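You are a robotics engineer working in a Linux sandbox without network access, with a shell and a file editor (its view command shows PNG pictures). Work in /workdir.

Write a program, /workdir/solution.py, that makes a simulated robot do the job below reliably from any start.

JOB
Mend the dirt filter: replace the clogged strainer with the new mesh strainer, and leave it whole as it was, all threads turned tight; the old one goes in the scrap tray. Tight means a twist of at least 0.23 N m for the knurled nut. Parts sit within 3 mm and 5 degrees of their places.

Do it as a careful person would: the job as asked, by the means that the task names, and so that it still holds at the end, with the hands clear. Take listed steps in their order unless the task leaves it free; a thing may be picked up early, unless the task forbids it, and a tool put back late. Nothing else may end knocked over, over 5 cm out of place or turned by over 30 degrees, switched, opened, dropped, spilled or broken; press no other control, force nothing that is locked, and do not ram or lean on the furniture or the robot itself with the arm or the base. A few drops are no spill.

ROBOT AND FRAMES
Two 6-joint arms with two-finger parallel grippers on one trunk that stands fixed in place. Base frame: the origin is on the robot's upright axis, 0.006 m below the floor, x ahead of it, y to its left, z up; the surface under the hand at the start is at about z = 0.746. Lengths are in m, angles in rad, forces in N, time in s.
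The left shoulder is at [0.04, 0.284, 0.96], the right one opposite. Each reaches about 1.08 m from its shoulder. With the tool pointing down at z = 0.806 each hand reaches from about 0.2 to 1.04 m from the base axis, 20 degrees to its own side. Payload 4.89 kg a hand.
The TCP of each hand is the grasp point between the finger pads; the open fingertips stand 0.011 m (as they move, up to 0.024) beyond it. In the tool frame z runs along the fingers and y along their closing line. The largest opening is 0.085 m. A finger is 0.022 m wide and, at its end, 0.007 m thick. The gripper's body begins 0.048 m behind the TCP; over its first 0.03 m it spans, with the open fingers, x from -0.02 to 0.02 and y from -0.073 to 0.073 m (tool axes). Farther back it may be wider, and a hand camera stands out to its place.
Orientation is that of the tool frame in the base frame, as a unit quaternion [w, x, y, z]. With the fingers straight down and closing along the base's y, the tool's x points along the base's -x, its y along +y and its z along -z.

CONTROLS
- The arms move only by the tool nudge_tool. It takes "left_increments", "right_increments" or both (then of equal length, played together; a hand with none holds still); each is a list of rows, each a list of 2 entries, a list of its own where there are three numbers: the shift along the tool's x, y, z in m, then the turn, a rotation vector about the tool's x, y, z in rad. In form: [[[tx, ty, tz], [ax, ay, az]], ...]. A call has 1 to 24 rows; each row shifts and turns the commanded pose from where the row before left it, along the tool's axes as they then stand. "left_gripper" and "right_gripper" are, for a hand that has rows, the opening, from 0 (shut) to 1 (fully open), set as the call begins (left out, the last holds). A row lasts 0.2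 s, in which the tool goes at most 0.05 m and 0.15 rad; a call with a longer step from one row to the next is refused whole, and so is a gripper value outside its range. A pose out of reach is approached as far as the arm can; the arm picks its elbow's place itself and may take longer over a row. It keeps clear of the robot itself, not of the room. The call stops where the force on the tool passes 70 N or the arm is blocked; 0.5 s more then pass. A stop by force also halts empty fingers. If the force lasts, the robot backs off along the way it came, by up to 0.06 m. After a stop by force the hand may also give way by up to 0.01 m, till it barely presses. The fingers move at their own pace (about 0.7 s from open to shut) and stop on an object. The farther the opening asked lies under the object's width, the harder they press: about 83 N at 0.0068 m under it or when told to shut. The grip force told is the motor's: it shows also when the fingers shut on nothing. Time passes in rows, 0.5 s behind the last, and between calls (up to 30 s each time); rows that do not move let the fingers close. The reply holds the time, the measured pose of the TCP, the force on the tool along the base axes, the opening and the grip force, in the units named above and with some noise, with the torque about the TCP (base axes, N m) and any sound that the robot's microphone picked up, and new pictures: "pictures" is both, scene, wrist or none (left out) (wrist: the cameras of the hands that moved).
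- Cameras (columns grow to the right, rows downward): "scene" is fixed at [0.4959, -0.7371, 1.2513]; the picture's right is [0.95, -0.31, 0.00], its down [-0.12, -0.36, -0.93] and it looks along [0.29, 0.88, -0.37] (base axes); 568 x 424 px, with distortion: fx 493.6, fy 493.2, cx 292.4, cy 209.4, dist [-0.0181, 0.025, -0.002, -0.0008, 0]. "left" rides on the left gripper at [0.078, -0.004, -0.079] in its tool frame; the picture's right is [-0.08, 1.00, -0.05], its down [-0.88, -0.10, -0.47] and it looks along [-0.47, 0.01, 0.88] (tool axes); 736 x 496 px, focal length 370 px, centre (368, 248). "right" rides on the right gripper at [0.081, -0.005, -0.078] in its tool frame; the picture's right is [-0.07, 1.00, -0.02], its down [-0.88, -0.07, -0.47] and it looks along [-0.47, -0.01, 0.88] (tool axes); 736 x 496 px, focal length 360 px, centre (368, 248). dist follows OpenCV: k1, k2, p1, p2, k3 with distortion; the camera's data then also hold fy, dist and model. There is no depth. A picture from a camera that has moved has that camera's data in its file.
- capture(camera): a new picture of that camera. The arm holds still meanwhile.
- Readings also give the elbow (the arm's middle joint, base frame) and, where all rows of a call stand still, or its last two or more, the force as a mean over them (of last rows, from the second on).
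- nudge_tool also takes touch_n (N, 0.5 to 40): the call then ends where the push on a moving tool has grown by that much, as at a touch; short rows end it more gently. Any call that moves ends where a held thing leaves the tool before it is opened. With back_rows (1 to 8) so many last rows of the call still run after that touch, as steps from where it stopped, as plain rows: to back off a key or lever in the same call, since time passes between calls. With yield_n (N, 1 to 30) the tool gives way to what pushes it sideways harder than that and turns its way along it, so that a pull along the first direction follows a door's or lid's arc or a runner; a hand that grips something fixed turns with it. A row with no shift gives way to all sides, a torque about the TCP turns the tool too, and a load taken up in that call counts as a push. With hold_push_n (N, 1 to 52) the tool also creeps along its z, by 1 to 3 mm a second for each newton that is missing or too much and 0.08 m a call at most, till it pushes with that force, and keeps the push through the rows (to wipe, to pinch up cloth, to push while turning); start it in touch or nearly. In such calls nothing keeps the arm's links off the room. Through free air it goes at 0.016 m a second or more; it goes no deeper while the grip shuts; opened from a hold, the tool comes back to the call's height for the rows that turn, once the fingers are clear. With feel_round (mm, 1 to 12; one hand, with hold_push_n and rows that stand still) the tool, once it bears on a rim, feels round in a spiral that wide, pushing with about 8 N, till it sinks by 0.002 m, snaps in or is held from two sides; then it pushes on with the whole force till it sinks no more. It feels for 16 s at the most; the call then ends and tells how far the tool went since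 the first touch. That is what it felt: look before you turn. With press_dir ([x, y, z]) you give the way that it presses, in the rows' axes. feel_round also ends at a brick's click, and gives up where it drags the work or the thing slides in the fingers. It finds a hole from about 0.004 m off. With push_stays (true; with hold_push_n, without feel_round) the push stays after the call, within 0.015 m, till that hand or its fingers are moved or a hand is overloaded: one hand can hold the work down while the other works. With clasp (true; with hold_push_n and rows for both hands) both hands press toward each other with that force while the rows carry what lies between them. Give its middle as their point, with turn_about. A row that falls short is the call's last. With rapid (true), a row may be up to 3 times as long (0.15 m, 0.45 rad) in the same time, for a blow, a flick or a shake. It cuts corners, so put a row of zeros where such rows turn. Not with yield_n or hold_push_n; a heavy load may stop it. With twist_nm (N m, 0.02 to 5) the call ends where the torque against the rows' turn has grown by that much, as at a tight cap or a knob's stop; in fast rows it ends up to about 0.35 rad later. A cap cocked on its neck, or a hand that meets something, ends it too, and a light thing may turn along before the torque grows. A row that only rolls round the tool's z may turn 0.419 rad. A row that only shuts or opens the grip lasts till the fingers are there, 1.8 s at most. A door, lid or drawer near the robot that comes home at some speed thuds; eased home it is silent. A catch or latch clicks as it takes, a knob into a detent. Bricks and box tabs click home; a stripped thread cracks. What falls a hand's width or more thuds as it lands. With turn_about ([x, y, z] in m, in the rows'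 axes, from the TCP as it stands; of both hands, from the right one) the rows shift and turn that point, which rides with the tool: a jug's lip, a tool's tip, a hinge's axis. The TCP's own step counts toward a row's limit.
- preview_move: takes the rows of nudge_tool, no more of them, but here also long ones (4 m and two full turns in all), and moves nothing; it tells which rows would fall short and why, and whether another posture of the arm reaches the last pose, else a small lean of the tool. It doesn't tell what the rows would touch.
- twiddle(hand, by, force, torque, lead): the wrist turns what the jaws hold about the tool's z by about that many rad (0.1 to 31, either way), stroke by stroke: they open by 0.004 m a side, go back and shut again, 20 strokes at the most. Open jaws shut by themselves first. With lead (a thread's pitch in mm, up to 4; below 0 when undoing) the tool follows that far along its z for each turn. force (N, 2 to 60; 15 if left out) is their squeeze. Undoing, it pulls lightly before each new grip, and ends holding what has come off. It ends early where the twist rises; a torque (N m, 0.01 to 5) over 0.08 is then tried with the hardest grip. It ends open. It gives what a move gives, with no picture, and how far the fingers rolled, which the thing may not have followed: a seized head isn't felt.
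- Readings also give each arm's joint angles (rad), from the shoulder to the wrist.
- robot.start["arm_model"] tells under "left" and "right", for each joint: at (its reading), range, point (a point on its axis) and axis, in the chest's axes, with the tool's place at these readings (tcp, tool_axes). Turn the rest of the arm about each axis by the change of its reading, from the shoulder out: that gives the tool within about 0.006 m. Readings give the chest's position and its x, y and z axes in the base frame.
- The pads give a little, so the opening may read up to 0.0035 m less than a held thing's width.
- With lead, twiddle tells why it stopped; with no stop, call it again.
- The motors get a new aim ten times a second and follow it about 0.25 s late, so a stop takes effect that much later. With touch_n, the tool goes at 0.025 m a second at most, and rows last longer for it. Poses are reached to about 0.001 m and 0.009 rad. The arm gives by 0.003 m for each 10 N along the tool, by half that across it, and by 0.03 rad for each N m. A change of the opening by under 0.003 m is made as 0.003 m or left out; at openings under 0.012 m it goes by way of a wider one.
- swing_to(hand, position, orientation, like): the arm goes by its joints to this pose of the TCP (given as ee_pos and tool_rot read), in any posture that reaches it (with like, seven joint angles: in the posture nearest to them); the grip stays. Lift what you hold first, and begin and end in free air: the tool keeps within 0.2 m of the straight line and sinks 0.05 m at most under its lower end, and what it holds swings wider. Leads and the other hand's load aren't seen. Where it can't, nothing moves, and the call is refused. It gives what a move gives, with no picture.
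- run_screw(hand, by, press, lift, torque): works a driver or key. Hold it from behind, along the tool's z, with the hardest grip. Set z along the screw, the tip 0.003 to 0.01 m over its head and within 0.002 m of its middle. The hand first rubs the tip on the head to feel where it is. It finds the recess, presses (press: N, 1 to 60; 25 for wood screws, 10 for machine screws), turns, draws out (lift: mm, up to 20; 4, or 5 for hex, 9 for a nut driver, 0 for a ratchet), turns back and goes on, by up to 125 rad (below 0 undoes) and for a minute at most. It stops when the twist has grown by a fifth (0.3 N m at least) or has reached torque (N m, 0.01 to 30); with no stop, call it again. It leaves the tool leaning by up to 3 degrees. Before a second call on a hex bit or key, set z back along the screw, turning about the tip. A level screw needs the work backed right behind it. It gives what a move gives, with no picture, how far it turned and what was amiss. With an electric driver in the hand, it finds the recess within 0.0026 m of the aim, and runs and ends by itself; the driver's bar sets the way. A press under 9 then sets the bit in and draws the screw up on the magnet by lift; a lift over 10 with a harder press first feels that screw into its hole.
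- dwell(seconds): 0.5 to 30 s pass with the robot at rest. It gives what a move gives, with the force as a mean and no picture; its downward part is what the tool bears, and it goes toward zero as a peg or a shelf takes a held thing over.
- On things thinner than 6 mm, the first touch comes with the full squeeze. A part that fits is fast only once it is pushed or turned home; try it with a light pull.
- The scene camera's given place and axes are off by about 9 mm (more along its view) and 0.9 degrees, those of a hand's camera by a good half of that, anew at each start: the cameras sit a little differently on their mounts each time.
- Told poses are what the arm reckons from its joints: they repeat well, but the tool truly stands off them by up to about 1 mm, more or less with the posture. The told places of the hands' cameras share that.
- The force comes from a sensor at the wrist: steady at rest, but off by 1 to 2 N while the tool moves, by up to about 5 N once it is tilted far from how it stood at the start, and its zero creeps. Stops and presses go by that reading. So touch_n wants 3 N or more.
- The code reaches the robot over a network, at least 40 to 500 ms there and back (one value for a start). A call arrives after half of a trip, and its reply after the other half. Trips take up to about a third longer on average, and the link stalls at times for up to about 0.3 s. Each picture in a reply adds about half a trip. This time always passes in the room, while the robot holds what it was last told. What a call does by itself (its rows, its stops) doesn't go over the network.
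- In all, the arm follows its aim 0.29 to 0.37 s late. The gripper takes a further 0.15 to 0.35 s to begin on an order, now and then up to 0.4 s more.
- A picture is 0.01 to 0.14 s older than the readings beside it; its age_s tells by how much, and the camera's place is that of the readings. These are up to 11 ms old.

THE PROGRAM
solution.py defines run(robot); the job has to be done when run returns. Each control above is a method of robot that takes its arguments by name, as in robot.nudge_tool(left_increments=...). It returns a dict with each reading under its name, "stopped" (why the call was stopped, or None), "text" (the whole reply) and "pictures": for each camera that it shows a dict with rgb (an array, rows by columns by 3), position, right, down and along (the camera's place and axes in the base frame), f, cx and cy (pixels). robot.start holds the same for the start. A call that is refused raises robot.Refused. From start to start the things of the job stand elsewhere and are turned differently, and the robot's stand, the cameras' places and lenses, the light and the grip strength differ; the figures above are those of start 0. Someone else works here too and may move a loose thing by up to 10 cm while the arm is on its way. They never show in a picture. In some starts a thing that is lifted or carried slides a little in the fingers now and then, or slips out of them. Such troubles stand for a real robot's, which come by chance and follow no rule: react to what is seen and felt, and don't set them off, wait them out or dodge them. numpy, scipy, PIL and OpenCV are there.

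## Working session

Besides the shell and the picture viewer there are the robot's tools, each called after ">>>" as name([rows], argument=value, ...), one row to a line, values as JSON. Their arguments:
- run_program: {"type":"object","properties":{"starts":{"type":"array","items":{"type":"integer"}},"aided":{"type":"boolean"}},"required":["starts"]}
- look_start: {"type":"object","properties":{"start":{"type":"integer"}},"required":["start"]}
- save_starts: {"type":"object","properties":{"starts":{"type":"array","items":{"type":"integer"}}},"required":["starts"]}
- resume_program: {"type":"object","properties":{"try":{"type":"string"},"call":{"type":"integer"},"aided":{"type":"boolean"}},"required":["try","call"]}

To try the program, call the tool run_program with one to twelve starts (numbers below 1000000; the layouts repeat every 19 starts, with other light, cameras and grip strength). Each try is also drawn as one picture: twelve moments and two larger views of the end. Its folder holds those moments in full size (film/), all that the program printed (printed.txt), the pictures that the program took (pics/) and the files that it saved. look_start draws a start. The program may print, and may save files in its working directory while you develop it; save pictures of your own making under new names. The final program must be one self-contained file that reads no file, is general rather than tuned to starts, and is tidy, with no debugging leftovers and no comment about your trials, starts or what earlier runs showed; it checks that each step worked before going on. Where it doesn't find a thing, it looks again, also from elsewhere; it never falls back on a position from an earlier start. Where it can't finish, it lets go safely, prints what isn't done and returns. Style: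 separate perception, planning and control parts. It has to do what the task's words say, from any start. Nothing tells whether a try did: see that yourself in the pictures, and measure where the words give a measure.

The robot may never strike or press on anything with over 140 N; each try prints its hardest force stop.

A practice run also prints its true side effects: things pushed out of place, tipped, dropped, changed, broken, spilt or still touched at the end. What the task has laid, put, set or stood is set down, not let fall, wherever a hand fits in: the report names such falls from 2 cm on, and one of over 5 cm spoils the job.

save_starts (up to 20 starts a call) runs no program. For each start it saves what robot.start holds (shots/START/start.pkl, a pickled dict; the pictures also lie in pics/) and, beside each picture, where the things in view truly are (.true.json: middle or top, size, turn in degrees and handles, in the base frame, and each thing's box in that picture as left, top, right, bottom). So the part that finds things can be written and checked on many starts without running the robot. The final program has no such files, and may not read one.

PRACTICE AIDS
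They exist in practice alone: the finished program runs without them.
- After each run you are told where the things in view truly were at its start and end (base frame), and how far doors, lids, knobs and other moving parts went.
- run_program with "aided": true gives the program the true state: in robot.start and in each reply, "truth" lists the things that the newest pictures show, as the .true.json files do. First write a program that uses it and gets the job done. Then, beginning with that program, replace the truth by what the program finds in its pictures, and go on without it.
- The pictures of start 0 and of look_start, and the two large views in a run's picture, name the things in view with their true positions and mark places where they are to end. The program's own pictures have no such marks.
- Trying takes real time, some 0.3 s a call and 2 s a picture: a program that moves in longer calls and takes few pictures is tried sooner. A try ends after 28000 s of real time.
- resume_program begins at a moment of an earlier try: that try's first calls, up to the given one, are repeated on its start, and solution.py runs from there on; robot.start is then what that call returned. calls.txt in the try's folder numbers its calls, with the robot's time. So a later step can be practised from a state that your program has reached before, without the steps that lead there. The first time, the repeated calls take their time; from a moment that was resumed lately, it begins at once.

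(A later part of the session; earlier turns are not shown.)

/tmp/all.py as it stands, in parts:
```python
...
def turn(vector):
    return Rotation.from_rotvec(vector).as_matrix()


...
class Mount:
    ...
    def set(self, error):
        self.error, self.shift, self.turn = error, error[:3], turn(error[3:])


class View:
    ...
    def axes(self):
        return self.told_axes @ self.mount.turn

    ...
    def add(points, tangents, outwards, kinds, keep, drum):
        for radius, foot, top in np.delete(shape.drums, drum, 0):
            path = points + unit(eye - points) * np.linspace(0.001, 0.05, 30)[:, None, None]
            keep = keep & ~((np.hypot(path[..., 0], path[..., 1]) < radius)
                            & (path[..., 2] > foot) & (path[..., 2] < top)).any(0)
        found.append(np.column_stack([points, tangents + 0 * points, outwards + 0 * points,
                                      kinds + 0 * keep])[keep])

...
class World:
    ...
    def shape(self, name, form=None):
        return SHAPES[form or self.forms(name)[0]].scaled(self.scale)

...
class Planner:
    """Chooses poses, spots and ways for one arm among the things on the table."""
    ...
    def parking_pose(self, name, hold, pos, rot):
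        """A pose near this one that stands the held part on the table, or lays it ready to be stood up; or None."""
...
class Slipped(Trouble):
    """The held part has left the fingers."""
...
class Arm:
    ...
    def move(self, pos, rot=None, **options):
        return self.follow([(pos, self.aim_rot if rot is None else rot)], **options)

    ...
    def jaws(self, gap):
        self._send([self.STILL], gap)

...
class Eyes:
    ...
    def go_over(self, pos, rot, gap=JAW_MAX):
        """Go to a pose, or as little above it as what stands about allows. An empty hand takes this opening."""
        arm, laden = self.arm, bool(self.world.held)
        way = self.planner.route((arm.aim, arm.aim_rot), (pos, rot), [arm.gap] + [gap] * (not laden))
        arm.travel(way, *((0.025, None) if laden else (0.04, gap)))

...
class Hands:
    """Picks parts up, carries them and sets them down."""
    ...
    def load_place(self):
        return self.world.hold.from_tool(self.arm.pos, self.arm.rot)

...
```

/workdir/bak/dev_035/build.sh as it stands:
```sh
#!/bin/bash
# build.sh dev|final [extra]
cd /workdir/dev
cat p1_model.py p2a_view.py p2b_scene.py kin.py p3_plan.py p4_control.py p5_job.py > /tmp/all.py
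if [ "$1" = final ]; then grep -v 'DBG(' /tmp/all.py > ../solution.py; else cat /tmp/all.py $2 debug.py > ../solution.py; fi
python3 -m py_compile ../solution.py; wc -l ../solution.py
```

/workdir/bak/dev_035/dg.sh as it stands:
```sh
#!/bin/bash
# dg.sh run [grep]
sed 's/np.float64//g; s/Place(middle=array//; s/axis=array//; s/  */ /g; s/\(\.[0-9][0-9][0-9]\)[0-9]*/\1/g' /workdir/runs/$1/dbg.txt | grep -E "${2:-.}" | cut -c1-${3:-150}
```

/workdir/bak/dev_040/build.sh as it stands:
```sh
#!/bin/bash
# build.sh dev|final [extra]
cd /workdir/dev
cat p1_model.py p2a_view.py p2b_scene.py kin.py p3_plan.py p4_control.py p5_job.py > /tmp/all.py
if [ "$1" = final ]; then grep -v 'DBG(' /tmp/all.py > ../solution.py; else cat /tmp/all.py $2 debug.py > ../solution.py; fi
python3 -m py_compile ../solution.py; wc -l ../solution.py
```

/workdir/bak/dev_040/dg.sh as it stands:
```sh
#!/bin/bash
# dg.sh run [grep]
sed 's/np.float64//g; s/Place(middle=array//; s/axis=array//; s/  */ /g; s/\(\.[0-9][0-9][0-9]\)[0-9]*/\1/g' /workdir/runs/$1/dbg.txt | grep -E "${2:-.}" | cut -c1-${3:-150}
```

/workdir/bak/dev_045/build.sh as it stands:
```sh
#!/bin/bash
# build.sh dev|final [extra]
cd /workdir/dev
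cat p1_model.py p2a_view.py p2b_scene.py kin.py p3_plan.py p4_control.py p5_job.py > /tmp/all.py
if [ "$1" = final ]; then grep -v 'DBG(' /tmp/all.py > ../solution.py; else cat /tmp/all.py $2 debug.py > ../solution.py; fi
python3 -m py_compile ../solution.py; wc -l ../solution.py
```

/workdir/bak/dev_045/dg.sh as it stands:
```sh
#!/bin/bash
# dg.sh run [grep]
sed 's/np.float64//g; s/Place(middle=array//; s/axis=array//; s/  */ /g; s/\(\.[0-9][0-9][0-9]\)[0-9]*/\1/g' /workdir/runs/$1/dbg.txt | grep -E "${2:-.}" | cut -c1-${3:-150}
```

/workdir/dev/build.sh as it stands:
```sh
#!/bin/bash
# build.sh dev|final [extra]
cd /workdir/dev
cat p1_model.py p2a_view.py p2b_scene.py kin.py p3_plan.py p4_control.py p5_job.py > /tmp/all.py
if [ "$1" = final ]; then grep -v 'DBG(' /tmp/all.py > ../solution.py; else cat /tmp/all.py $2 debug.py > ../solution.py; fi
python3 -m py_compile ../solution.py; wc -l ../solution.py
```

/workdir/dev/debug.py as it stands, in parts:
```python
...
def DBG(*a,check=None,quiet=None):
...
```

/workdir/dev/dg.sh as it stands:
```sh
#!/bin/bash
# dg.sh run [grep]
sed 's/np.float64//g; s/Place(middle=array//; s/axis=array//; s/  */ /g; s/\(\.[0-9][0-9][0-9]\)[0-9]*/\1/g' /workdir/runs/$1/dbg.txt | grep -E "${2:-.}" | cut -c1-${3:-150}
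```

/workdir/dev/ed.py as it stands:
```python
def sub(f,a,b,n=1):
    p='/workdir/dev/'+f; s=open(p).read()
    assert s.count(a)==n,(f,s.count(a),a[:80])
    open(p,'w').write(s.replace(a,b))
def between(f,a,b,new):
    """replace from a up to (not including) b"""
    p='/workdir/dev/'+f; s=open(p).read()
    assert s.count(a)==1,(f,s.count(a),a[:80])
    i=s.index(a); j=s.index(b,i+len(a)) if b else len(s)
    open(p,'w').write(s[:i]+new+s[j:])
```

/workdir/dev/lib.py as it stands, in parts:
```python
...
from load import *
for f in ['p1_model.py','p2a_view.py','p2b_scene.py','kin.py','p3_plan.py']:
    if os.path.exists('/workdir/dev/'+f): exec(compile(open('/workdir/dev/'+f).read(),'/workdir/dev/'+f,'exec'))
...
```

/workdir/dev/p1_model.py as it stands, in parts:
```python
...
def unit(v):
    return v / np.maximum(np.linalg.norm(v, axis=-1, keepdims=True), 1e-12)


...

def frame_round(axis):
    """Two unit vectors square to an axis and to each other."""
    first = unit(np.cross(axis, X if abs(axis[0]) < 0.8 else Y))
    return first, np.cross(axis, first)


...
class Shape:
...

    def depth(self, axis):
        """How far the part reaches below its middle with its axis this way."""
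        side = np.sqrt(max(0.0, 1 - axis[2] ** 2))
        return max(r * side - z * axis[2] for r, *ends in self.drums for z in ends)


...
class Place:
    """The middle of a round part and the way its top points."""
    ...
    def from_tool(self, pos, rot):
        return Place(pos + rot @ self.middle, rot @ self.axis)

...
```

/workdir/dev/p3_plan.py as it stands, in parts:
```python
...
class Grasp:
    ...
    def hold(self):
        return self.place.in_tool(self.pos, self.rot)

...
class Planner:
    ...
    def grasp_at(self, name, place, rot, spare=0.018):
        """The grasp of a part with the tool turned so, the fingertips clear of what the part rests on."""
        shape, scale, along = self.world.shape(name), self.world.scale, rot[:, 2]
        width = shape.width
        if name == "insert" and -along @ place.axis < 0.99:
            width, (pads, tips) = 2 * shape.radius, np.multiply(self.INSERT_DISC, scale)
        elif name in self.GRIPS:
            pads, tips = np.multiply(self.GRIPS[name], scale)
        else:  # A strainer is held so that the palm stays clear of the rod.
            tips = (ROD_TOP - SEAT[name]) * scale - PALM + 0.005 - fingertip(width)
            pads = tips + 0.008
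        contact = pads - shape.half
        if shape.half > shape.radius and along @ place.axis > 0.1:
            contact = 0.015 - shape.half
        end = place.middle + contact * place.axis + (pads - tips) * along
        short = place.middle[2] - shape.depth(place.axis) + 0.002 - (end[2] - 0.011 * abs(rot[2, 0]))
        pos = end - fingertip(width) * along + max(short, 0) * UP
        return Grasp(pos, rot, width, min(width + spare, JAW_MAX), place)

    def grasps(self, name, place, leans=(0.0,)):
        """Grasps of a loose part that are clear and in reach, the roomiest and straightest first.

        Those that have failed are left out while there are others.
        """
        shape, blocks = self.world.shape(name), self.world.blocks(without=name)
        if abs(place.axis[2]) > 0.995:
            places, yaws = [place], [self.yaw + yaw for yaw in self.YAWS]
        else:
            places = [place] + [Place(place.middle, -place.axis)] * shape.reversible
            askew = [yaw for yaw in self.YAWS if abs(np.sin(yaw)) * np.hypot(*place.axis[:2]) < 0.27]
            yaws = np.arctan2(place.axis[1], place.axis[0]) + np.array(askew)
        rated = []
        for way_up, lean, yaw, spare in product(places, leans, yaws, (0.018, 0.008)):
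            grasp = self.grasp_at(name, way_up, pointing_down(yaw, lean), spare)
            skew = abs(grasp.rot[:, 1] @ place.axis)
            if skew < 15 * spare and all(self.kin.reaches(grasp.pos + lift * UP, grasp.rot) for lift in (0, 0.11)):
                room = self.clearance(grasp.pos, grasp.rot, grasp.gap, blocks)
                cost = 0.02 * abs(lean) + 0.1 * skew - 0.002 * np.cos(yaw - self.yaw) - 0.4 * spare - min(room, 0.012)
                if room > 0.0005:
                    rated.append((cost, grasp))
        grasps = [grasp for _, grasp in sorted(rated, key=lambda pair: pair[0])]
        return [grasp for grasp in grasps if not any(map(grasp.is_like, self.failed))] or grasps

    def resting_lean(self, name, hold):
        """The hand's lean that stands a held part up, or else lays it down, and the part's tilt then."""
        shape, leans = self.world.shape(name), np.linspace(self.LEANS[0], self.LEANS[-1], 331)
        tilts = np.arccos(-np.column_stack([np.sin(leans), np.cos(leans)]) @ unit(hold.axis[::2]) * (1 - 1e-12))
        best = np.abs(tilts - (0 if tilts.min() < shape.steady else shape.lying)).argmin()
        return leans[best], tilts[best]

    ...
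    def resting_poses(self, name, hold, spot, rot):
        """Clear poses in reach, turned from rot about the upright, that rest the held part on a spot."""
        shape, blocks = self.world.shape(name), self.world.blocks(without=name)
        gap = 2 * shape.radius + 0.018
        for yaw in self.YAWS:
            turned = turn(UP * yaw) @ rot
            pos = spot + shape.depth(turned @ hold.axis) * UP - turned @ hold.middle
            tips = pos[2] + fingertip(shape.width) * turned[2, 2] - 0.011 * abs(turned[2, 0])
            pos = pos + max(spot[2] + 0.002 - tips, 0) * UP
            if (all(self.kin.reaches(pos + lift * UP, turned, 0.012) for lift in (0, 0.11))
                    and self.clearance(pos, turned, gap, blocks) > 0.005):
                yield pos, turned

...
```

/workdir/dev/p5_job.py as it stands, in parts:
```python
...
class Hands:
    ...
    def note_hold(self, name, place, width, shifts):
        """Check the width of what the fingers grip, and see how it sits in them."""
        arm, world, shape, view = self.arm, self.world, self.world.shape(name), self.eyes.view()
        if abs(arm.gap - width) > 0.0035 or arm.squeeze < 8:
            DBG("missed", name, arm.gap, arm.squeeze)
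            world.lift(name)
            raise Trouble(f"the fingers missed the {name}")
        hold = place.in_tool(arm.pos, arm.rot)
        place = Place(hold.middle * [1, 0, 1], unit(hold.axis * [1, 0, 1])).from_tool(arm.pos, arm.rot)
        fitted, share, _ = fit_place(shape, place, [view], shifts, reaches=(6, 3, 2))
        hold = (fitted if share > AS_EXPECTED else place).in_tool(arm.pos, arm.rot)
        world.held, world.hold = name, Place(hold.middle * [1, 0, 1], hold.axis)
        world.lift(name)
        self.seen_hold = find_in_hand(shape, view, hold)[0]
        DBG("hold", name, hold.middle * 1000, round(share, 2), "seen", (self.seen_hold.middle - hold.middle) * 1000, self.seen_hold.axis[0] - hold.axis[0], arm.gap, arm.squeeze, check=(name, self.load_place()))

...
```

>>> run_program(starts=[69,86,98,99,100,101,102,103], aided=true)

```text
start 69: the program ran to its end; ended at 1294 s after 686 calls; force stops 0; side effects: none; picture: runs/047_start69/film.png
truly, at the start (base frame, m): mesh strainer middle [0.605, -0.018, 0.77], turned 11.0 degrees; filter bowl middle [0.539, -0.054, 0.825], turned -92.0 degrees; magnet ring middle [0.539, -0.054, 0.873], turned -92.0 degrees; knurled nut middle [0.539, -0.054, 0.889], turned -31.0 degrees; scrap tray top [0.533, 0.192, 0.744], turned -84.0 degrees; scrap tray middle [0.533, 0.192, 0.755], turned -84.0 degrees
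truly, at the end (base frame, m): mesh strainer middle [0.54, -0.054, 0.813], turned 10.0 degrees; filter bowl middle [0.539, -0.055, 0.825], turned -93.0 degrees; magnet ring middle [0.539, -0.055, 0.873], turned -91.0 degrees; knurled nut middle [0.539, -0.054, 0.888], turned 168.0 degrees; clogged strainer middle [0.533, 0.192, 0.774], turned -92.0 degrees; scrap tray top [0.533, 0.192, 0.744], turned -84.0 degrees
Trouble: the part slipped out of the fingers.
Trouble: the part slipped out of the fingers.
The nut is on its seat and bore 0.57 N m.
The filter is mended.

start 86: the program ran to its end; ended at 1134 s after 580 calls; force stops 0; side effects: none; picture: runs/047_start86/film.png
truly, at the start (base frame, m): mesh strainer middle [0.736, 0.036, 0.767], turned 104.0 degrees; filter bowl middle [0.636, -0.005, 0.826], turned -87.0 degrees; magnet ring middle [0.636, -0.005, 0.878], turned -87.0 degrees; knurled nut middle [0.636, -0.005, 0.895], turned 132.0 degrees; scrap tray top [0.597, 0.233, 0.739], turned -75.0 degrees; scrap tray middle [0.597, 0.233, 0.75], turned -75.0 degrees
truly, at the end (base frame, m): mesh strainer middle [0.636, -0.004, 0.813], turned 103.0 degrees; filter bowl middle [0.637, -0.005, 0.826], turned -88.0 degrees; magnet ring middle [0.636, -0.005, 0.878], turned -90.0 degrees; knurled nut middle [0.636, -0.005, 0.894], turned 52.0 degrees; clogged strainer middle [0.596, 0.234, 0.771], turned -87.0 degrees; scrap tray top [0.597, 0.233, 0.739], turned -75.0 degrees
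Trouble: the part slipped out of the fingers.
Trouble: the part slipped out of the fingers.
The nut is on its seat and bore 0.57 N m.
The filter is mended.

start 98: the program ran to its end; ended at 1030 s after 550 calls; force stops 0; side effects: none; picture: runs/047_start98/film.png
truly, at the start (base frame, m): mesh strainer middle [0.503, -0.126, 0.764], turned -178.0 degrees; filter bowl middle [0.661, -0.082, 0.817], turned -94.0 degrees; magnet ring middle [0.661, -0.082, 0.864], turned -94.0 degrees; knurled nut middle [0.661, -0.082, 0.88], turned -98.0 degrees; scrap tray top [0.675, 0.119, 0.739], turned -93.0 degrees; scrap tray middle [0.675, 0.119, 0.751], turned -93.0 degrees
truly, at the end (base frame, m): mesh strainer middle [0.662, -0.082, 0.806], turned -178.0 degrees; filter bowl middle [0.662, -0.082, 0.817], turned -94.0 degrees; magnet ring middle [0.662, -0.082, 0.864], turned -94.0 degrees; knurled nut middle [0.661, -0.082, 0.879], turned -164.0 degrees; clogged strainer middle [0.675, 0.118, 0.768], turned -94.0 degrees; scrap tray top [0.675, 0.119, 0.739], turned -93.0 degrees
Trouble: the part slipped out of the fingers.
The nut is on its seat and bore 0.59 N m.
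The filter is mended.

start 99: the program ran to its end; ended at 1094 s after 605 calls; force stops 0; side effects: none; picture: runs/047_start99/film.png
truly, at the start (base frame, m): mesh strainer middle [0.852, -0.033, 0.765], turned 121.0 degrees; filter bowl middle [0.68, -0.053, 0.82], turned -98.0 degrees; magnet ring middle [0.68, -0.053, 0.869], turned -98.0 degrees; knurled nut middle [0.68, -0.053, 0.884], turned 82.0 degrees; scrap tray top [0.693, 0.174, 0.74], turned -103.0 degrees; scrap tray middle [0.693, 0.174, 0.751], turned -103.0 degrees
truly, at the end (base frame, m): mesh strainer middle [0.915, 0.029, 0.753], turned -163.0 degrees; swirl insert middle [0.545, -0.097, 0.746], turned -93.0 degrees; filter bowl middle [0.8, -0.128, 0.777], turned -101.0 degrees; magnet ring middle [0.8, -0.128, 0.825], turned -101.0 degrees; knurled nut middle [0.485, -0.022, 0.743], turned -117.0 degrees; clogged strainer middle [0.695, 0.174, 0.769], turned -95.0 degrees; scrap tray top [0.693, 0.174, 0.74], turned -103.0 degrees
Trouble: the part slipped out of the fingers.
Trouble: the new strainer was not as it had been seen.
Trouble: the part slipped out of the fingers.
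Stopped: the new strainer cannot be stood up where the fingers get at it. Not done: fit the new strainer; fit the insert; fit the bowl; fit the ring; screw the nut on tight; see that the clogged strainer is still in the tray.

start 100: the program ran to its end; ended at 1357 s after 718 calls; force stops 0; side effects: none; picture: runs/047_start100/film.png
truly, at the start (base frame, m): mesh strainer middle [0.616, -0.297, 0.773], turned -167.0 degrees; filter bowl middle [0.637, -0.157, 0.831], turned -96.0 degrees; magnet ring middle [0.637, -0.157, 0.881], turned -96.0 degrees; knurled nut middle [0.637, -0.157, 0.898], turned 5.0 degrees; scrap tray top [0.638, 0.074, 0.747], turned -98.0 degrees; scrap tray middle [0.638, 0.074, 0.757], turned -98.0 degrees
truly, at the end (base frame, m): mesh strainer middle [0.638, -0.156, 0.818], turned -167.0 degrees; filter bowl middle [0.638, -0.156, 0.831], turned -92.0 degrees; magnet ring middle [0.638, -0.157, 0.881], turned -110.0 degrees; knurled nut middle [0.637, -0.157, 0.896], turned -170.0 degrees; clogged strainer middle [0.637, 0.071, 0.777], turned -95.0 degrees; scrap tray top [0.638, 0.074, 0.747], turned -98.0 degrees
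Trouble: the part slipped out of the fingers.
Trouble: the part slipped out of the fingers.
The nut is on its seat and bore 0.61 N m.
The filter is mended.

start 101: the program ran to its end; ended at 1874 s after 898 calls; force stops 0; side effects: none; picture: runs/047_start101/film.png
truly, at the start (base frame, m): mesh strainer middle [0.599, -0.275, 0.765], turned -84.0 degrees; filter bowl middle [0.671, -0.141, 0.818], turned -98.0 degrees; magnet ring middle [0.671, -0.141, 0.863], turned -98.0 degrees; knurled nut middle [0.671, -0.141, 0.877], turned -98.0 degrees; scrap tray top [0.717, 0.066, 0.742], turned -79.0 degrees; scrap tray middle [0.717, 0.066, 0.753], turned -79.0 degrees
truly, at the end (base frame, m): mesh strainer middle [0.671, -0.142, 0.806], turned -84.0 degrees; filter bowl middle [0.671, -0.142, 0.818], turned -98.0 degrees; magnet ring middle [0.671, -0.142, 0.863], turned -98.0 degrees; knurled nut middle [0.671, -0.141, 0.877], turned 49.0 degrees; clogged strainer middle [0.718, 0.066, 0.77], turned -98.0 degrees; scrap tray top [0.717, 0.066, 0.742], turned -79.0 degrees
Trouble: the part slipped out of the fingers.
Trouble: the part slipped out of the fingers.
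Trouble: the part slipped out of the fingers.
Trouble: the part slipped out of the fingers.
The nut is on its seat and bore 0.59 N m.
The filter is mended.

start 102: the program ran to its end; ended at 1030 s after 575 calls; force stops 0; side effects: none; picture: runs/047_start102/film.png
truly, at the start (base frame, m): mesh strainer middle [0.775, -0.184, 0.776], turned -116.0 degrees; filter bowl middle [0.694, -0.087, 0.833], turned -100.0 degrees; magnet ring middle [0.694, -0.087, 0.883], turned -100.0 degrees; knurled nut middle [0.694, -0.087, 0.899], turned -100.0 degrees; scrap tray top [0.71, 0.129, 0.748], turned -83.0 degrees
truly, at the end (base frame, m): mesh strainer middle [0.695, -0.087, 0.821], turned -117.0 degrees; filter bowl middle [0.695, -0.087, 0.833], turned -96.0 degrees; magnet ring middle [0.695, -0.087, 0.883], turned -96.0 degrees; knurled nut middle [0.694, -0.087, 0.899], turned 77.0 degrees; clogged strainer middle [0.714, 0.129, 0.779], turned -100.0 degrees; scrap tray top [0.71, 0.129, 0.748], turned -83.0 degrees
Trouble: the part slipped out of the fingers.
Trouble: the part slipped out of the fingers.
The nut is on its seat and bore 0.67 N m.
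The filter is mended.

start 103: the program ran to its end; ended at 1201 s after 628 calls; force stops 0; side effects: none; picture: runs/047_start103/film.png
truly, at the start (base frame, m): mesh strainer middle [0.739, -0.006, 0.777], turned -53.0 degrees; filter bowl middle [0.62, 0.044, 0.829], turned -85.0 degrees; magnet ring middle [0.62, 0.044, 0.875], turned -85.0 degrees; knurled nut middle [0.62, 0.044, 0.89], turned -80.0 degrees; scrap tray top [0.58, 0.264, 0.753], turned -88.0 degrees; scrap tray middle [0.58, 0.264, 0.763], turned -88.0 degrees
truly, at the end (base frame, m): mesh strainer middle [0.621, 0.044, 0.818], turned -53.0 degrees; filter bowl middle [0.62, 0.044, 0.829], turned -85.0 degrees; magnet ring middle [0.621, 0.044, 0.875], turned -85.0 degrees; knurled nut middle [0.62, 0.044, 0.889], turned 48.0 degrees; clogged strainer middle [0.585, 0.272, 0.769], turned -106.0 degrees; scrap tray top [0.58, 0.264, 0.753], turned -88.0 degrees
Trouble: the part slipped out of the fingers.
Trouble: the part slipped out of the fingers.
The nut is on its seat and bore 0.59 N m.
The filter is mended.
```

```bash
cd /workdir/dev; ./dg.sh 047_start99 '.' 230 | grep -v "unscrew\|CPU" | tail -60
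```

```text
[306 559s] on rod old strainer -0.336 0.936 ERR [0. 0.3 0. ] tilt 0/0
[310 566s] in hand insert [-0.561 -0. 0.069] 1.272e-14 1.0 ERR [0.1 0.3 1.2] tilt 0/0
[313 570s] set down insert [ 0.365 0.904 -0.048] ([ 0.544, -0.097, 0.747]), ([0.002, 0.000, 1. ]))
[328 594s] on rod old strainer -0.831 0.957 ERR [ 0.5 0.2 -0.5] tilt 0/0
[335 605s] hold old strainer [ 0.3 0. 37.5] 0.88 seen [-2.1 0. 3.2] 0 0.035 18.8 ERR [-0.5 0.2 0.4] tilt 0/0
[340 614s] in hand old strainer [ 0.229 0. -0.491] 5.829e-17 0.880 ERR [-0.3 -0.8 0.7] tilt 0/0
[343 618s] set down old strainer [0.161 0.575 0.092 ] ([0.693, 0.173, 0.769]), ([0.000, 0.000, 1. ]))
[357 644s] closer old strainer ([0.695 , 0.174, 0.768]), ([-0.001, -0.001, 1. ])) 0.973 ERR [ 0. 0.8 -0.2] tilt 0/0
[372 666s] approach new strainer 0.964 ERR [-0. 0.1 0.9] tilt 0/0
[375 669s] JUMP mesh strainer since 372 [0.852, -0.033, 0.765] -> [0.906, -0.043, 0.765] 0
[375 669s] approach new strainer 0 ERR [-54. 10.1 0.9] tilt 0/0
[385 681s] search new strainer ([ 0.907 , -0.042, 0.764]), ([-0.011, -0.006, 0.999])) 0.862 ERR [ 1. 0.8 -0.9] tilt 1/0
[395 705s] closer new strainer ([ 0.906, -0.043 , 0.765]), ([0., 0., 1.])) 0.898 ERR [0.5 0. 0.9] tilt 0/0
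[395 705s] TROUBLE the new strainer was not as it had been seen
[401 714s] approach new strainer 0.954 ERR [ 0.3 -0.2 0.9] tilt 0/0
[404 717s] approach new strainer 0.985 ERR [ 0.3 -0.3 0.9] tilt 0/0
[407 722s] approach new strainer 0.829 ERR [-0.9 -0.8 0.9] tilt 0/0
[408 723s] flip new strainer 0.829 0.844
[415 729s] hold new strainer [ 3.3 -0. 36.6] 0.85 seen [-2.7 -0. 3.1] 0 0.034 18.9 ERR [-1.1 -0.2 0.9] tilt 0/0
[419 733s] SLID new strainer [-1.5 0. 5.9] 3.216e-14 0.868 ERR [ 1.4 -0.2 -3.7] tilt 0/1
[422 738s] set down new strainer [ 0.5 -0.1 -3.9] ([ 0.844, -0.032, 0.765]), ([-0.001, -0.000, 1. ]))
[436 764s] closer new strainer ([ 0.844, -0.032, 0.765]), ([0., 0., 1.])) 0.857 ERR [0.2 0.2 0.9] tilt 0/0
[440 768s] approach new strainer 0.964 ERR [-0. -0.1 0.9] tilt 0/0
[443 771s] approach new strainer 0.944 ERR [ 0.1 -0. 0.9] tilt 0/0
[446 775s] approach new strainer 0.977 ERR [-0.4 -0.3 0.9] tilt 0/0
[447 776s] flip new strainer 0.977 0.938
[453 782s] hold new strainer [ 0.2 0.4 35.8] 0.87 seen [-2.2 -0. 2.7] 5.421e-20 0.034 18.8 ERR [-0.5 -0.8 0.9] tilt 0/0
[456 788s] DROP new strainer [0.018 0.002 0.230]
[456 788s] TROUBLE the part slipped out of the fingers
[465 806s] on rod new strainer 0 0 ERR [-235.2 -81.6 56.4] tilt 0/90
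[474 816s] search new strainer ([0.914, 0.029, 0.753]), ([ 0.264, -0.963, 0.029])) 0.803 ERR [-0.1 0.6 0.9] tilt 88/90
[485 843s] closer new strainer ([0.915, 0.029, 0.753]), ([ 0.289, -0.957, -0.002])) 0.818 ERR [0.4 0.6 0.7] tilt 90/90
[497 861s] search new strainer ([0.915, 0.030, 0.753]), ([ 0.269 , -0.962, 0.044])) 0.855 ERR [0.2 1.1 0.5] tilt 87/90
[507 886s] closer new strainer ([0.915, 0.029, 0.754 ]), ([-0.286, 0.958 , -0.018])) 0.850 ERR [0.3 0.7 1. ] tilt 91/90
[516 900s] search new strainer ([0.915 , 0.03 , 0.753]), ([ 0.262, -0.963, 0.056])) 0.884 ERR [0. 1. 0.9] tilt 87/90
[526 925s] closer new strainer ([0.915, 0.029, 0.753]), ([-0.291, 0.956, -0.002])) 0.831 ERR [0.4 0.8 0.6] tilt 90/90
[535 941s] search new strainer ([0.915, 0.030, 0.753]), ([ 0.275, -0.960, 0.031])) 0.867 ERR [0.1 1.3 0.9] tilt 88/90
[545 966s] closer new strainer ([0.915, 0.029, 0.753]), ([-0.291, 0.956, 0.004])) 0.824 ERR [0.3 0.6 0.6] tilt 90/90
[554 979s] search new strainer ([0.915, 0.030, 0.753 ]), ([-0.295, 0.955, 0.006])) 0.863 ERR [0.6 1.5 0. ] tilt 90/90
[564 1004s] closer new strainer ([0.915, 0.029, 0.754 ]), ([-0.286, 0.957, -0.025 ])) 0.856 ERR [0.5 0.8 1. ] tilt 91/90
[573 1018s] search new strainer ([0.915, 0.030, 0.753]), ([-0.299, 0.954 , 0.010])) 0.822 ERR [0.1 1.4 0.7] tilt 89/90
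[583 1044s] closer new strainer ([0.915, 0.029, 0.754]), ([ 0.282, -0.959 , 0.015])) 0.783 ERR [0.3 0.7 1.2] tilt 89/90
[592 1058s] search new strainer ([0.915, 0.030, 0.753]), ([ 0.294, -0.955, -0.001])) 0.860 ERR [0.4 1.5 0.5] tilt 90/90
[602 1086s] closer new strainer ([0.915, 0.029, 0.753]), ([-0.287, 0.957, -0.000])) 0.814 ERR [0.3 0.6 0.8] tilt 90/90
[602 1086s] STOPPED Traceback (most recent call last):
 File "solution.py", line 2079, in run
 job.persist(steps[0][1])
 ~~~~~~~~~~~^^^^^^^^^^^^^
 File "solution.py", line 1913, in persist
 return step()
 File "solution.py", line 2037, in fit
 self.fetch(name)
 ~~~~~~~~~~^^^^^^
 File "solution.py", line 1988, in fetch
 self.stand_up(name)
 ~~~~~~~~~~~~~^^^^^^
 File "solution.py", line 1983, in stand_up
 raise Lost(f"the {name} cannot be stood up where the fingers get at it")
<run_path>.Lost: the new strainer cannot be stood up where the fingers get at it
[605 1094s] END cpu 99.75 rss MB 334
```

View /workdir/runs/047_start99/film.png

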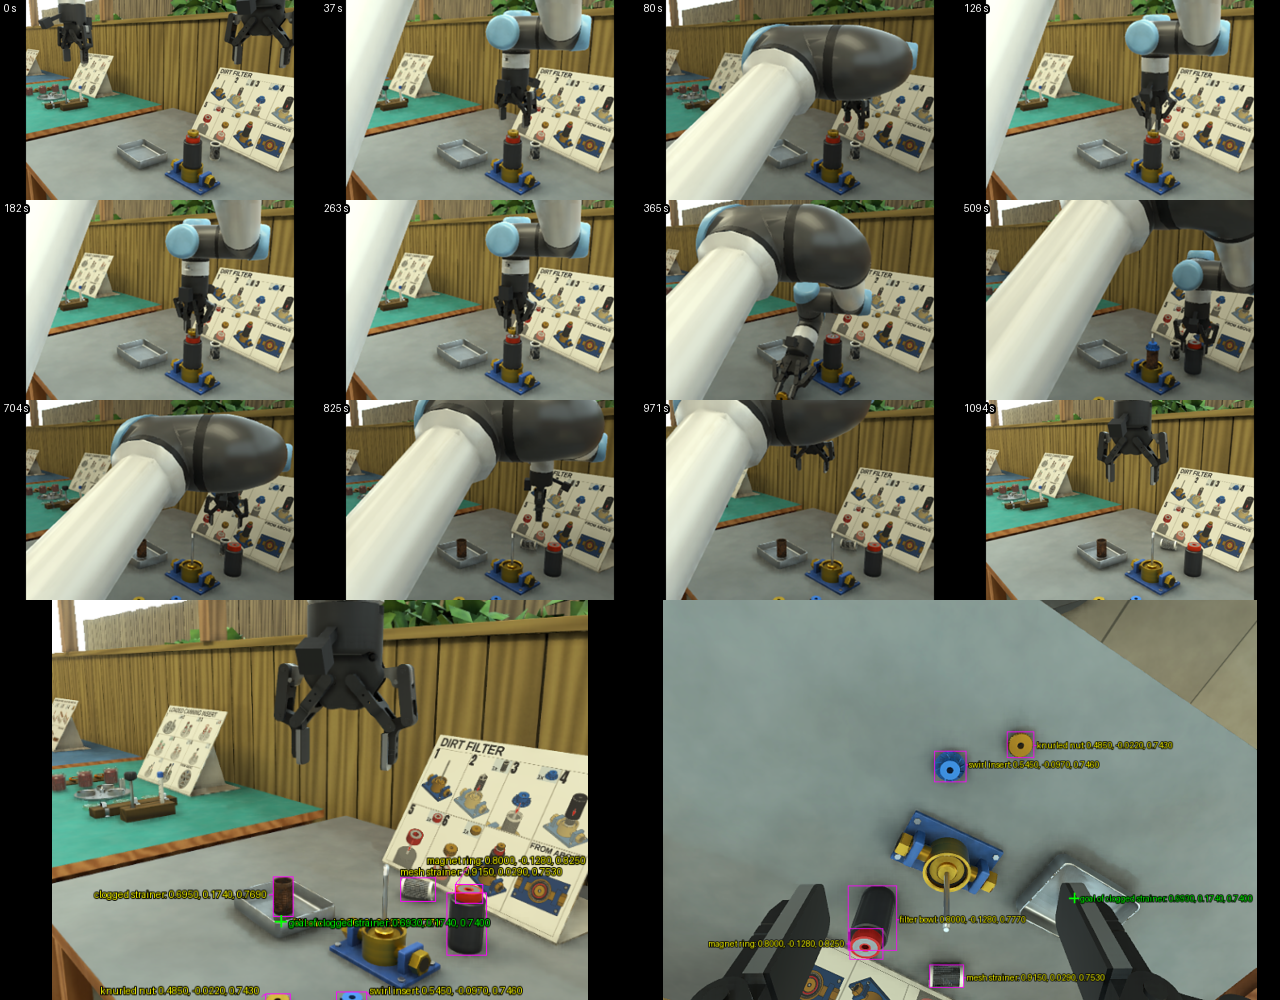

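```bash
cd /workdir/dev; cat > /tmp/e.py <<'E'
import sys; sys.path.insert(0,'/workdir/dev')
from ed import *
sub('p1_model.py','''    def depth(self, axis):
''','''    def span(self, axis):
        """How wide it is between the jaws, with its axis this way in the tool's axes."""
        return 2 * (self.half if endwise(axis) else self.radius)

    def depth(self, axis):
''')
sub('p1_model.py','''def frame_round(axis):
''','''def endwise(axis):
    """Whether the jaws meet the two ends of a part whose axis points this way in the tool's axes."""
    return abs(axis[1]) > 0.9


def frame_round(axis):
''')
f='p3_plan.py'
sub(f,'''        if name == "insert" and -along @ place.axis < 0.99:
''','''        if endwise(place.axis @ rot):
            width, pads, tips = 2 * shape.half, shape.half, shape.half - 0.3 * shape.radius
        elif name == "insert" and -along @ place.axis < 0.99:
''')
sub(f,'''            yaws = np.arctan2(place.axis[1], place.axis[0]) + np.array(askew)
''','''            by_ends = [-np.pi / 2, np.pi / 2] * int(shape.reversible and abs(place.axis[2]) < 0.1)
            yaws = np.arctan2(place.axis[1], place.axis[0]) + np.array(askew + by_ends)
''')
sub(f,'''            skew = abs(grasp.rot[:, 1] @ place.axis)
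''','''            skew = min(abs(grasp.hold.axis[1]), np.hypot(*grasp.hold.axis[::2]))
''')
sub(f,'''                    rated.append((cost, grasp))
''','''                    rated.append((cost + endwise(grasp.hold.axis), grasp))
''')
sub(f,'''        Those that have failed are left out while there are others.
''','''        Those by its ends come last, and those that have failed are left out while there are others.
''')
sub(f,'''        tilts = np.arccos(-np.column_stack(''','''        if endwise(hold.axis):
            return 0.0, shape.lying
        tilts = np.arccos(-np.column_stack(''')
sub(f,'''        gap = 2 * shape.radius + 0.018
''','''        gap = shape.span(hold.axis) + 0.018
''')
sub('p5_job.py','''        place = Place(hold.middle * [1, 0, 1], unit(hold.axis * [1, 0, 1])).from_tool(arm.pos, arm.rot)
''','''        squared = unit(hold.axis * (Y if endwise(hold.axis) else [1, 0, 1]))
        place = Place(hold.middle * [1, 0, 1], squared).from_tool(arm.pos, arm.rot)
''')
E
python3 /tmp/e.py; grep -n "def grasp_at" -A 78 p3_plan.py; cat x_ring.py x_e.py; grep -h "left the tool" -A6 ../runs/03[4578]*/dbg.txt ../runs/04[257]*/dbg.txt | grep -v INJECT | grep "left the tool\|search\|on rod" | cut -c1-200 | sed 's/Place(middle=array//; s/axis=array.*))//' | head -70
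```

```text
103:    def grasp_at(self, name, place, rot, spare=0.018):
104-        """The grasp of a part with the tool turned so, the fingertips clear of what the part rests on."""
105-        shape, scale, along = self.world.shape(name), self.world.scale, rot[:, 2]
106-        width = shape.width
107-        if endwise(place.axis @ rot):
108-            width, pads, tips = 2 * shape.half, shape.half, shape.half - 0.3 * shape.radius
109-        elif name == "insert" and -along @ place.axis < 0.99:
110-            width, (pads, tips) = 2 * shape.radius, np.multiply(self.INSERT_DISC, scale)
111-        elif name in self.GRIPS:
112-            pads, tips = np.multiply(self.GRIPS[name], scale)
113-        else:  # A strainer is held so that the palm stays clear of the rod.
114-            tips = (ROD_TOP - SEAT[name]) * scale - PALM + 0.005 - fingertip(width)
115-            pads = tips + 0.008
116-        contact = pads - shape.half
117-        if shape.half > shape.radius and along @ place.axis > 0.1:
118-            contact = 0.015 - shape.half
119-        end = place.middle + contact * place.axis + (pads - tips) * along
120-        short = place.middle[2] - shape.depth(place.axis) + 0.002 - (end[2] - 0.011 * abs(rot[2, 0]))
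121-        pos = end - fingertip(width) * along + max(short, 0) * UP
122-        return Grasp(pos, rot, width, min(width + spare, JAW_MAX), place)
123-
124-    def grasps(self, name, place, leans=(0.0,)):
125-        """Grasps of a loose part that are clear and in reach, the roomiest and straightest first.
126-
127-        Those by its ends come last, and those that have failed are left out while there are others.
128-        """
129-        shape, blocks = self.world.shape(name), self.world.blocks(without=name)
130-        if abs(place.axis[2]) > 0.995:
131-            places, yaws = [place], [self.yaw + yaw for yaw in self.YAWS]
132-        else:
133-            places = [place] + [Place(place.middle, -place.axis)] * shape.reversible
134-            askew = [yaw for yaw in self.YAWS if abs(np.sin(yaw)) * np.hypot(*place.axis[:2]) < 0.27]
135-            by_ends = [-np.pi / 2, np.pi / 2] * int(shape.reversible and abs(place.axis[2]) < 0.1)
136-            yaws = np.arctan2(place.axis[1], place.axis[0]) + np.array(askew + by_ends)
137-        rated = []
138-        for way_up, lean, yaw, spare in product(places, leans, yaws, (0.018, 0.008)):
139-            grasp = self.grasp_at(name, way_up, pointing_down(yaw, lean), spare)
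140-            skew = min(abs(grasp.hold.axis[1]), np.hypot(*grasp.hold.axis[::2]))
141-            if skew < 15 * spare and all(self.kin.reaches(grasp.pos + lift * UP, grasp.rot) for lift in (0, 0.11)):
142-                room = self.clearance(grasp.pos, grasp.rot, grasp.gap, blocks)
143-                cost = 0.02 * abs(lean) + 0.1 * skew - 0.002 * np.cos(yaw - self.yaw) - 0.4 * spare - min(room, 0.012)
144-                if room > 0.0005:
145-                    rated.append((cost + endwise(grasp.hold.axis), grasp))
146-        grasps = [grasp for _, grasp in sorted(rated, key=lambda pair: pair[0])]
147-        return [grasp for grasp in grasps if not any(map(grasp.is_like, self.failed))] or grasps
148-
149-    def resting_lean(self, name, hold):
150-        """The hand's lean that stands a held part up, or else lays it down, and the part's tilt then."""
151-        shape, leans = self.world.shape(name), np.linspace(self.LEANS[0], self.LEANS[-1], 331)
152-        if endwise(hold.axis):
153-            return 0.0, shape.lying
154-        tilts = np.arccos(-np.column_stack([np.sin(leans), np.cos(leans)]) @ unit(hold.axis[::2]) * (1 - 1e-12))
155-        best = np.abs(tilts - (0 if tilts.min() < shape.steady else shape.lying)).argmin()
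156-        return leans[best], tilts[best]
157-
158-    def righting_grasps(self, name, place):
159-        """Grasps of a loose part with the tilt that each can leave it at, the most upright first."""
160-        rated = [(grasp, *self.resting_lean(name, grasp.hold)) for grasp in self.grasps(name, place, self.LEANS)]
161-        rated.sort(key=lambda item: round(item[2] + abs(item[0].hold.axis[1]) + 0.3 * max(abs(item[1]) - 0.8, 0), 1))
162-        return [(grasp, tilt) for grasp, _, tilt in rated]
163-
164-    def resting_poses(self, name, hold, spot, rot):
165-        """Clear poses in reach, turned from rot about the upright, that rest the held part on a spot."""
166-        shape, blocks = self.world.shape(name), self.world.blocks(without=name)
167-        gap = shape.span(hold.axis) + 0.018
168-        for yaw in self.YAWS:
169-            turned = turn(UP * yaw) @ rot
170-            pos = spot + shape.depth(turned @ hold.axis) * UP - turned @ hold.middle
171-            tips = pos[2] + fingertip(shape.width) * turned[2, 2] - 0.011 * abs(turned[2, 0])
172-            pos = pos + max(spot[2] + 0.002 - tips, 0) * UP
173-            if (all(self.kin.reaches(pos + lift * UP, turned, 0.012) for lift in (0, 0.11))
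174-                    and self.clearance(pos, turned, gap, blocks) > 0.005):
175-                yield pos, turned
176-
177-    def free_spots(self, name, near):
178-        """Spots on the table with room round them, close to a point and well within reach, the best first."""
179-        world, cells = self.world, self.world.grid.points
180-        room = np.min([block.away(cells) for block in world.blocks(without=name)], 0) - world.shape(name).radius
181-        edge = world.grid.inset(ndimage.binary_fill_holes(world.table | (room < 0.02)))

_take_off=Job.take_off
_done=[]
def _forced(s,name):
    if name=='ring' and not _done:
        _done.append(1)
        w,arm=s.world,s.arm
        b=w.loose['bowl']; ring=w.shape('ring')
        g=s.planner.grasp_at('ring',Place(b.middle+(w.shape('bowl').half-ring.half)*UP,UP),arm.aim_rot)
        arm.move(g.pos,g.rot,gap=g.gap); arm.jaws(g.width-0.005)
        d=SPY.rng.uniform(0.005,0.022)*level(SPY.rng.uniform(0,6.28))
        arm.move(g.pos+0.003*UP); arm.move(g.pos+0.003*UP+d); arm.move(g.pos+d); s.hands.let_go(); arm.to_height(arm.aim[2]+0.04)
        DBG('DROP forced ring shift',d)
        w.lift('bowl'); raise Trouble('forced')
    _take_off(s,name)
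Job.take_off=_forced

def run(robot):
    arm=Arm(robot,'right'); arm.rest(); SPY.capture(camera='right')
    c=np.array(SPY.T['knurled nut']['centre']); w=0.033
    z=c[2]-0.008+0.005+fingertip(w)
    arm.move(at_height(c,z+0.03),gap=w+0.014); arm.move_exactly(at_height(c,z),arm.aim_rot)
    arm.rest(); print('zero',arm.torque)
    arm.jaws(w-0.011)
    for i in range(45):
        arm.screw(c,-0.03,0.0); t=arm.torque[2]
        if i%3==0: SPY.capture(camera='right')
        print(i,'roll %.1f'%np.degrees(arm.kin.roll(arm.pos,arm.rot)),t,arm.squeeze,SPY.T['knurled nut']['yaw'] if i%3==0 else '')
    for i in range(60):
        arm.screw(c,0.03,0.0); t=arm.torque[2]
        if i%2==0: SPY.capture(camera='right')
        print(i,'roll %.1f'%np.degrees(arm.kin.roll(arm.pos,arm.rot)),t,arm.squeeze,SPY.T['knurled nut']['yaw'] if i%2==0 else '')
    arm.jaws(0.046)
[430 924s]   !! call [0.7566, -0.1006, 0.8777] stopped in row 10 (right hand): the held thing left the tool; the commanded pose is now th None []
[440 948s] on rod nut 0 0  ERR [114.2  49.4 143.9] tilt 0/180
[449 962s] search nut ([ 0.7406, -0.1337,  0.7399]),  0.9004975  ERR [ 1.6  0.3 -2.1] tilt 3/180
[485 1047s]   !! call [0.7432, -0.1486, 0.7625] stopped in row 5 (right hand): the held thing left the tool; the commanded pose is now the None []
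[495 1069s] on rod nut 0 0  ERR [128.2  48.4 135.9] tilt 0/90
[504 1083s] search nut ([ 0.7267, -0.1333,  0.7503]),  0.90384614  ERR [ 1.7 -0.3  0.3] tilt 90/90
[150 326s]   !! call [0.5766, -0.1801, 0.9182] stopped in row 6 (right hand): the held thing left the tool; the commanded pose is now the None []
[161 348s] on rod bowl with ring 0.2084 0.9078957  ERR [0.9 0.6 8.4] tilt 0/0
[172 371s] on rod bowl with ring 0.2377 0.9133288  ERR [0.9 0.5 8.4] tilt 0/0
[301 625s]   !! call [0.7881, -0.1583, 0.8251] stopped in row 12 (right hand): the held thing left the tool; the commanded pose is now th None []
[311 644s] on rod bowl 0 0  ERR [-130.4  122.1   57.8] tilt 0/90
[320 654s] search bowl ([ 0.8109, -0.1746,  0.7626]),  0.8601843  ERR [ 0.9  0.4 -0.4] tilt 89/90
[208 461s]   !! call [0.6201, 0.044, 0.9178] stopped in row 6 (right hand): the held thing left the tool; the commanded pose is now the None []
[219 483s] on rod bowl with ring -0.3057 0.93607545  ERR [ 0.  -0.4  7.1] tilt 0/0
[230 505s] on rod bowl with ring -0.3602 0.9500136  ERR [ 0.1 -0.3  7. ] tilt 0/0
[222 513s]   !! call [0.5875, -0.2044, 0.7918] stopped in row 9 (right hand): the held thing left the tool; the commanded pose is now the None []
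[233 540s] on rod ring 0 0  ERR [183.7 201.8 137.4] tilt 0/0
[242 554s] search ring ([ 0.5892, -0.2023,  0.7538]),  0.9116466  ERR [-0.8 -0.3  0.8] tilt 0/0
[263 607s] on rod insert -0.2176 0.96756756  ERR [-0.2 -0.2  0.5] tilt 0/0
[588 1236s]   !! call [0.7219, -0.0029, 0.9468] stopped in row 23 (right hand): the held thing left the tool; the commanded pose is now th thud []
[598 1260s] on rod nut 0 0  ERR [124.7   9.8 152.4] tilt 0/0
[607 1273s] search nut ([ 0.6051, -0.0617,  0.7507]),  0.8766067  ERR [-43.9 -51.7  -3.3] tilt 0/0
[542 974s]   !! call [0.5438, -0.1344, 0.8911] stopped in row 12 (right hand): the held thing left the tool; the commanded pose is now th thud []
[553 995s] on rod nut 0 0  ERR [ 96.4 -22.4 145.9] tilt 0/0
[562 1006s] search nut ([ 0.5412, -0.1326,  0.7504]),  0.7288557  ERR [ 0.2  1.4 -0.6] tilt 7/0
[141 299s]   !! call [0.576, -0.1246, 0.8441] stopped in row 11 (right hand): the held thing left the tool; the commanded pose is now th thud []
[152 323s] on rod nut 0 0  ERR [ 81.5 -13.7 132.4] tilt 0/0
[161 334s] search nut ([ 0.5903, -0.1273,  0.7452]),  0.92269325  ERR [0.3 0.7 0.2] tilt 0/0
[188 392s] on rod bowl with ring 0.116 0.9810405  ERR [ 0.6 -0.8  6.4] tilt 0/0
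[590 1282s]   !! call [0.5906, -0.1566, 0.822] stopped in row 7 (right hand): the held thing left the tool; the commanded pose is now the None []
[600 1302s] on rod insert 0 0  ERR [130.5  28.3  92.1] tilt 0/0
[609 1312s] search insert ([ 0.5411, -0.1696,  0.7471]),  0.9876847  ERR [ 0.1  0.4 -0.9] tilt 1/0
```

```bash
cd /workdir/dev; cat > x_ends.py <<'E'

_only=set(); _did=set()
_grasps=Planner.grasps
def _g(s,name,place,leans=(0.0,)):
    g=_grasps(s,name,place,leans)
    if name in _only and abs(place.axis[2])<0.1:
        e=[x for x in g if endwise(x.hold.axis)]
        if name=='new strainer': e.sort(key=lambda x:-x.rot[2,2])
        return e or g
    return g
Planner.grasps=_g
_close=Hands.close_on
def _c(s,name,grasp):
    DBG('CLOSE',name,'endwise',endwise(grasp.hold.axis),'lean',np.degrees(np.arccos(-grasp.rot[2,2])))
    _close(s,name,grasp); _only.discard(name)
Hands.close_on=_c
def _topple(s):
    name=s.world.held
    if 'strainer' in name and name not in _did:
        _did.add(name); _only.add(name)
        pos,rot=s.planner.parking_pose(name,s.world.hold,s.arm.aim,s.arm.aim_rot)
        s.eyes.go_over(pos,rot); m=s.load_place().middle; t=turn(rot[:,1]*0.75)
        s.arm.move(m+t@(s.arm.aim-m),t@rot); s.arm.jaws(s.arm.gap+0.03) 
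        DBG('DROP forced',name); raise Slipped('forced')
_sd,_por=Hands.set_down,Hands.put_on_rod
def _s(s,*a): _topple(s); _sd(s,*a)
def _p(s,*a): _topple(s); _por(s,*a)
Hands.set_down,Hands.put_on_rod=_s,_p
E
./build.sh dev x_ends.py
```

```text
2206 ../solution.py
```

>>> run_program(starts=[98,102,103,90], aided=true)

```text
start 98: the simulator could not run this start; take another

start 102: the program ran to its end; ended at 1096 s after 621 calls; force stops 0; side effects: none; picture: runs/048_start102/film.png
truly, at the start (base frame, m): mesh strainer middle [0.775, -0.184, 0.776], turned -116.0 degrees; filter bowl middle [0.694, -0.087, 0.833], turned -100.0 degrees; magnet ring middle [0.694, -0.087, 0.883], turned -100.0 degrees; knurled nut middle [0.694, -0.087, 0.899], turned -100.0 degrees; scrap tray top [0.71, 0.129, 0.748], turned -83.0 degrees
truly, at the end (base frame, m): mesh strainer middle [0.695, -0.087, 0.821], turned -118.0 degrees; filter bowl middle [0.695, -0.087, 0.833], turned -103.0 degrees; magnet ring middle [0.695, -0.087, 0.883], turned -103.0 degrees; knurled nut middle [0.694, -0.087, 0.899], turned 80.0 degrees; clogged strainer middle [0.712, 0.129, 0.766], turned -112.0 degrees; scrap tray top [0.71, 0.129, 0.748], turned -83.0 degrees
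Trouble: forced.
Trouble: the right arm did not get to its aim.
The nut is on its seat and bore 0.61 N m.
The filter is mended.

start 103: the program ran to its end; ended at 1246 s after 659 calls; force stops 0; side effects: none; picture: runs/048_start103/film.png
truly, at the start (base frame, m): mesh strainer middle [0.739, -0.006, 0.777], turned -53.0 degrees; filter bowl middle [0.62, 0.044, 0.829], turned -85.0 degrees; magnet ring middle [0.62, 0.044, 0.875], turned -85.0 degrees; knurled nut middle [0.62, 0.044, 0.89], turned -80.0 degrees; scrap tray top [0.58, 0.264, 0.753], turned -88.0 degrees; scrap tray middle [0.58, 0.264, 0.763], turned -88.0 degrees
truly, at the end (base frame, m): mesh strainer middle [0.62, 0.045, 0.818], turned -53.0 degrees; filter bowl middle [0.62, 0.044, 0.829], turned -85.0 degrees; magnet ring middle [0.62, 0.044, 0.875], turned -85.0 degrees; knurled nut middle [0.62, 0.044, 0.889], turned 40.0 degrees; clogged strainer middle [0.604, 0.231, 0.77], turned 126.0 degrees; scrap tray top [0.58, 0.264, 0.753], turned -88.0 degrees
Trouble: forced.
Trouble: the right arm did not get to its aim.
The nut is on its seat and bore 0.56 N m.
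The filter is mended.

start 90: the simulator could not run this start; take another
```

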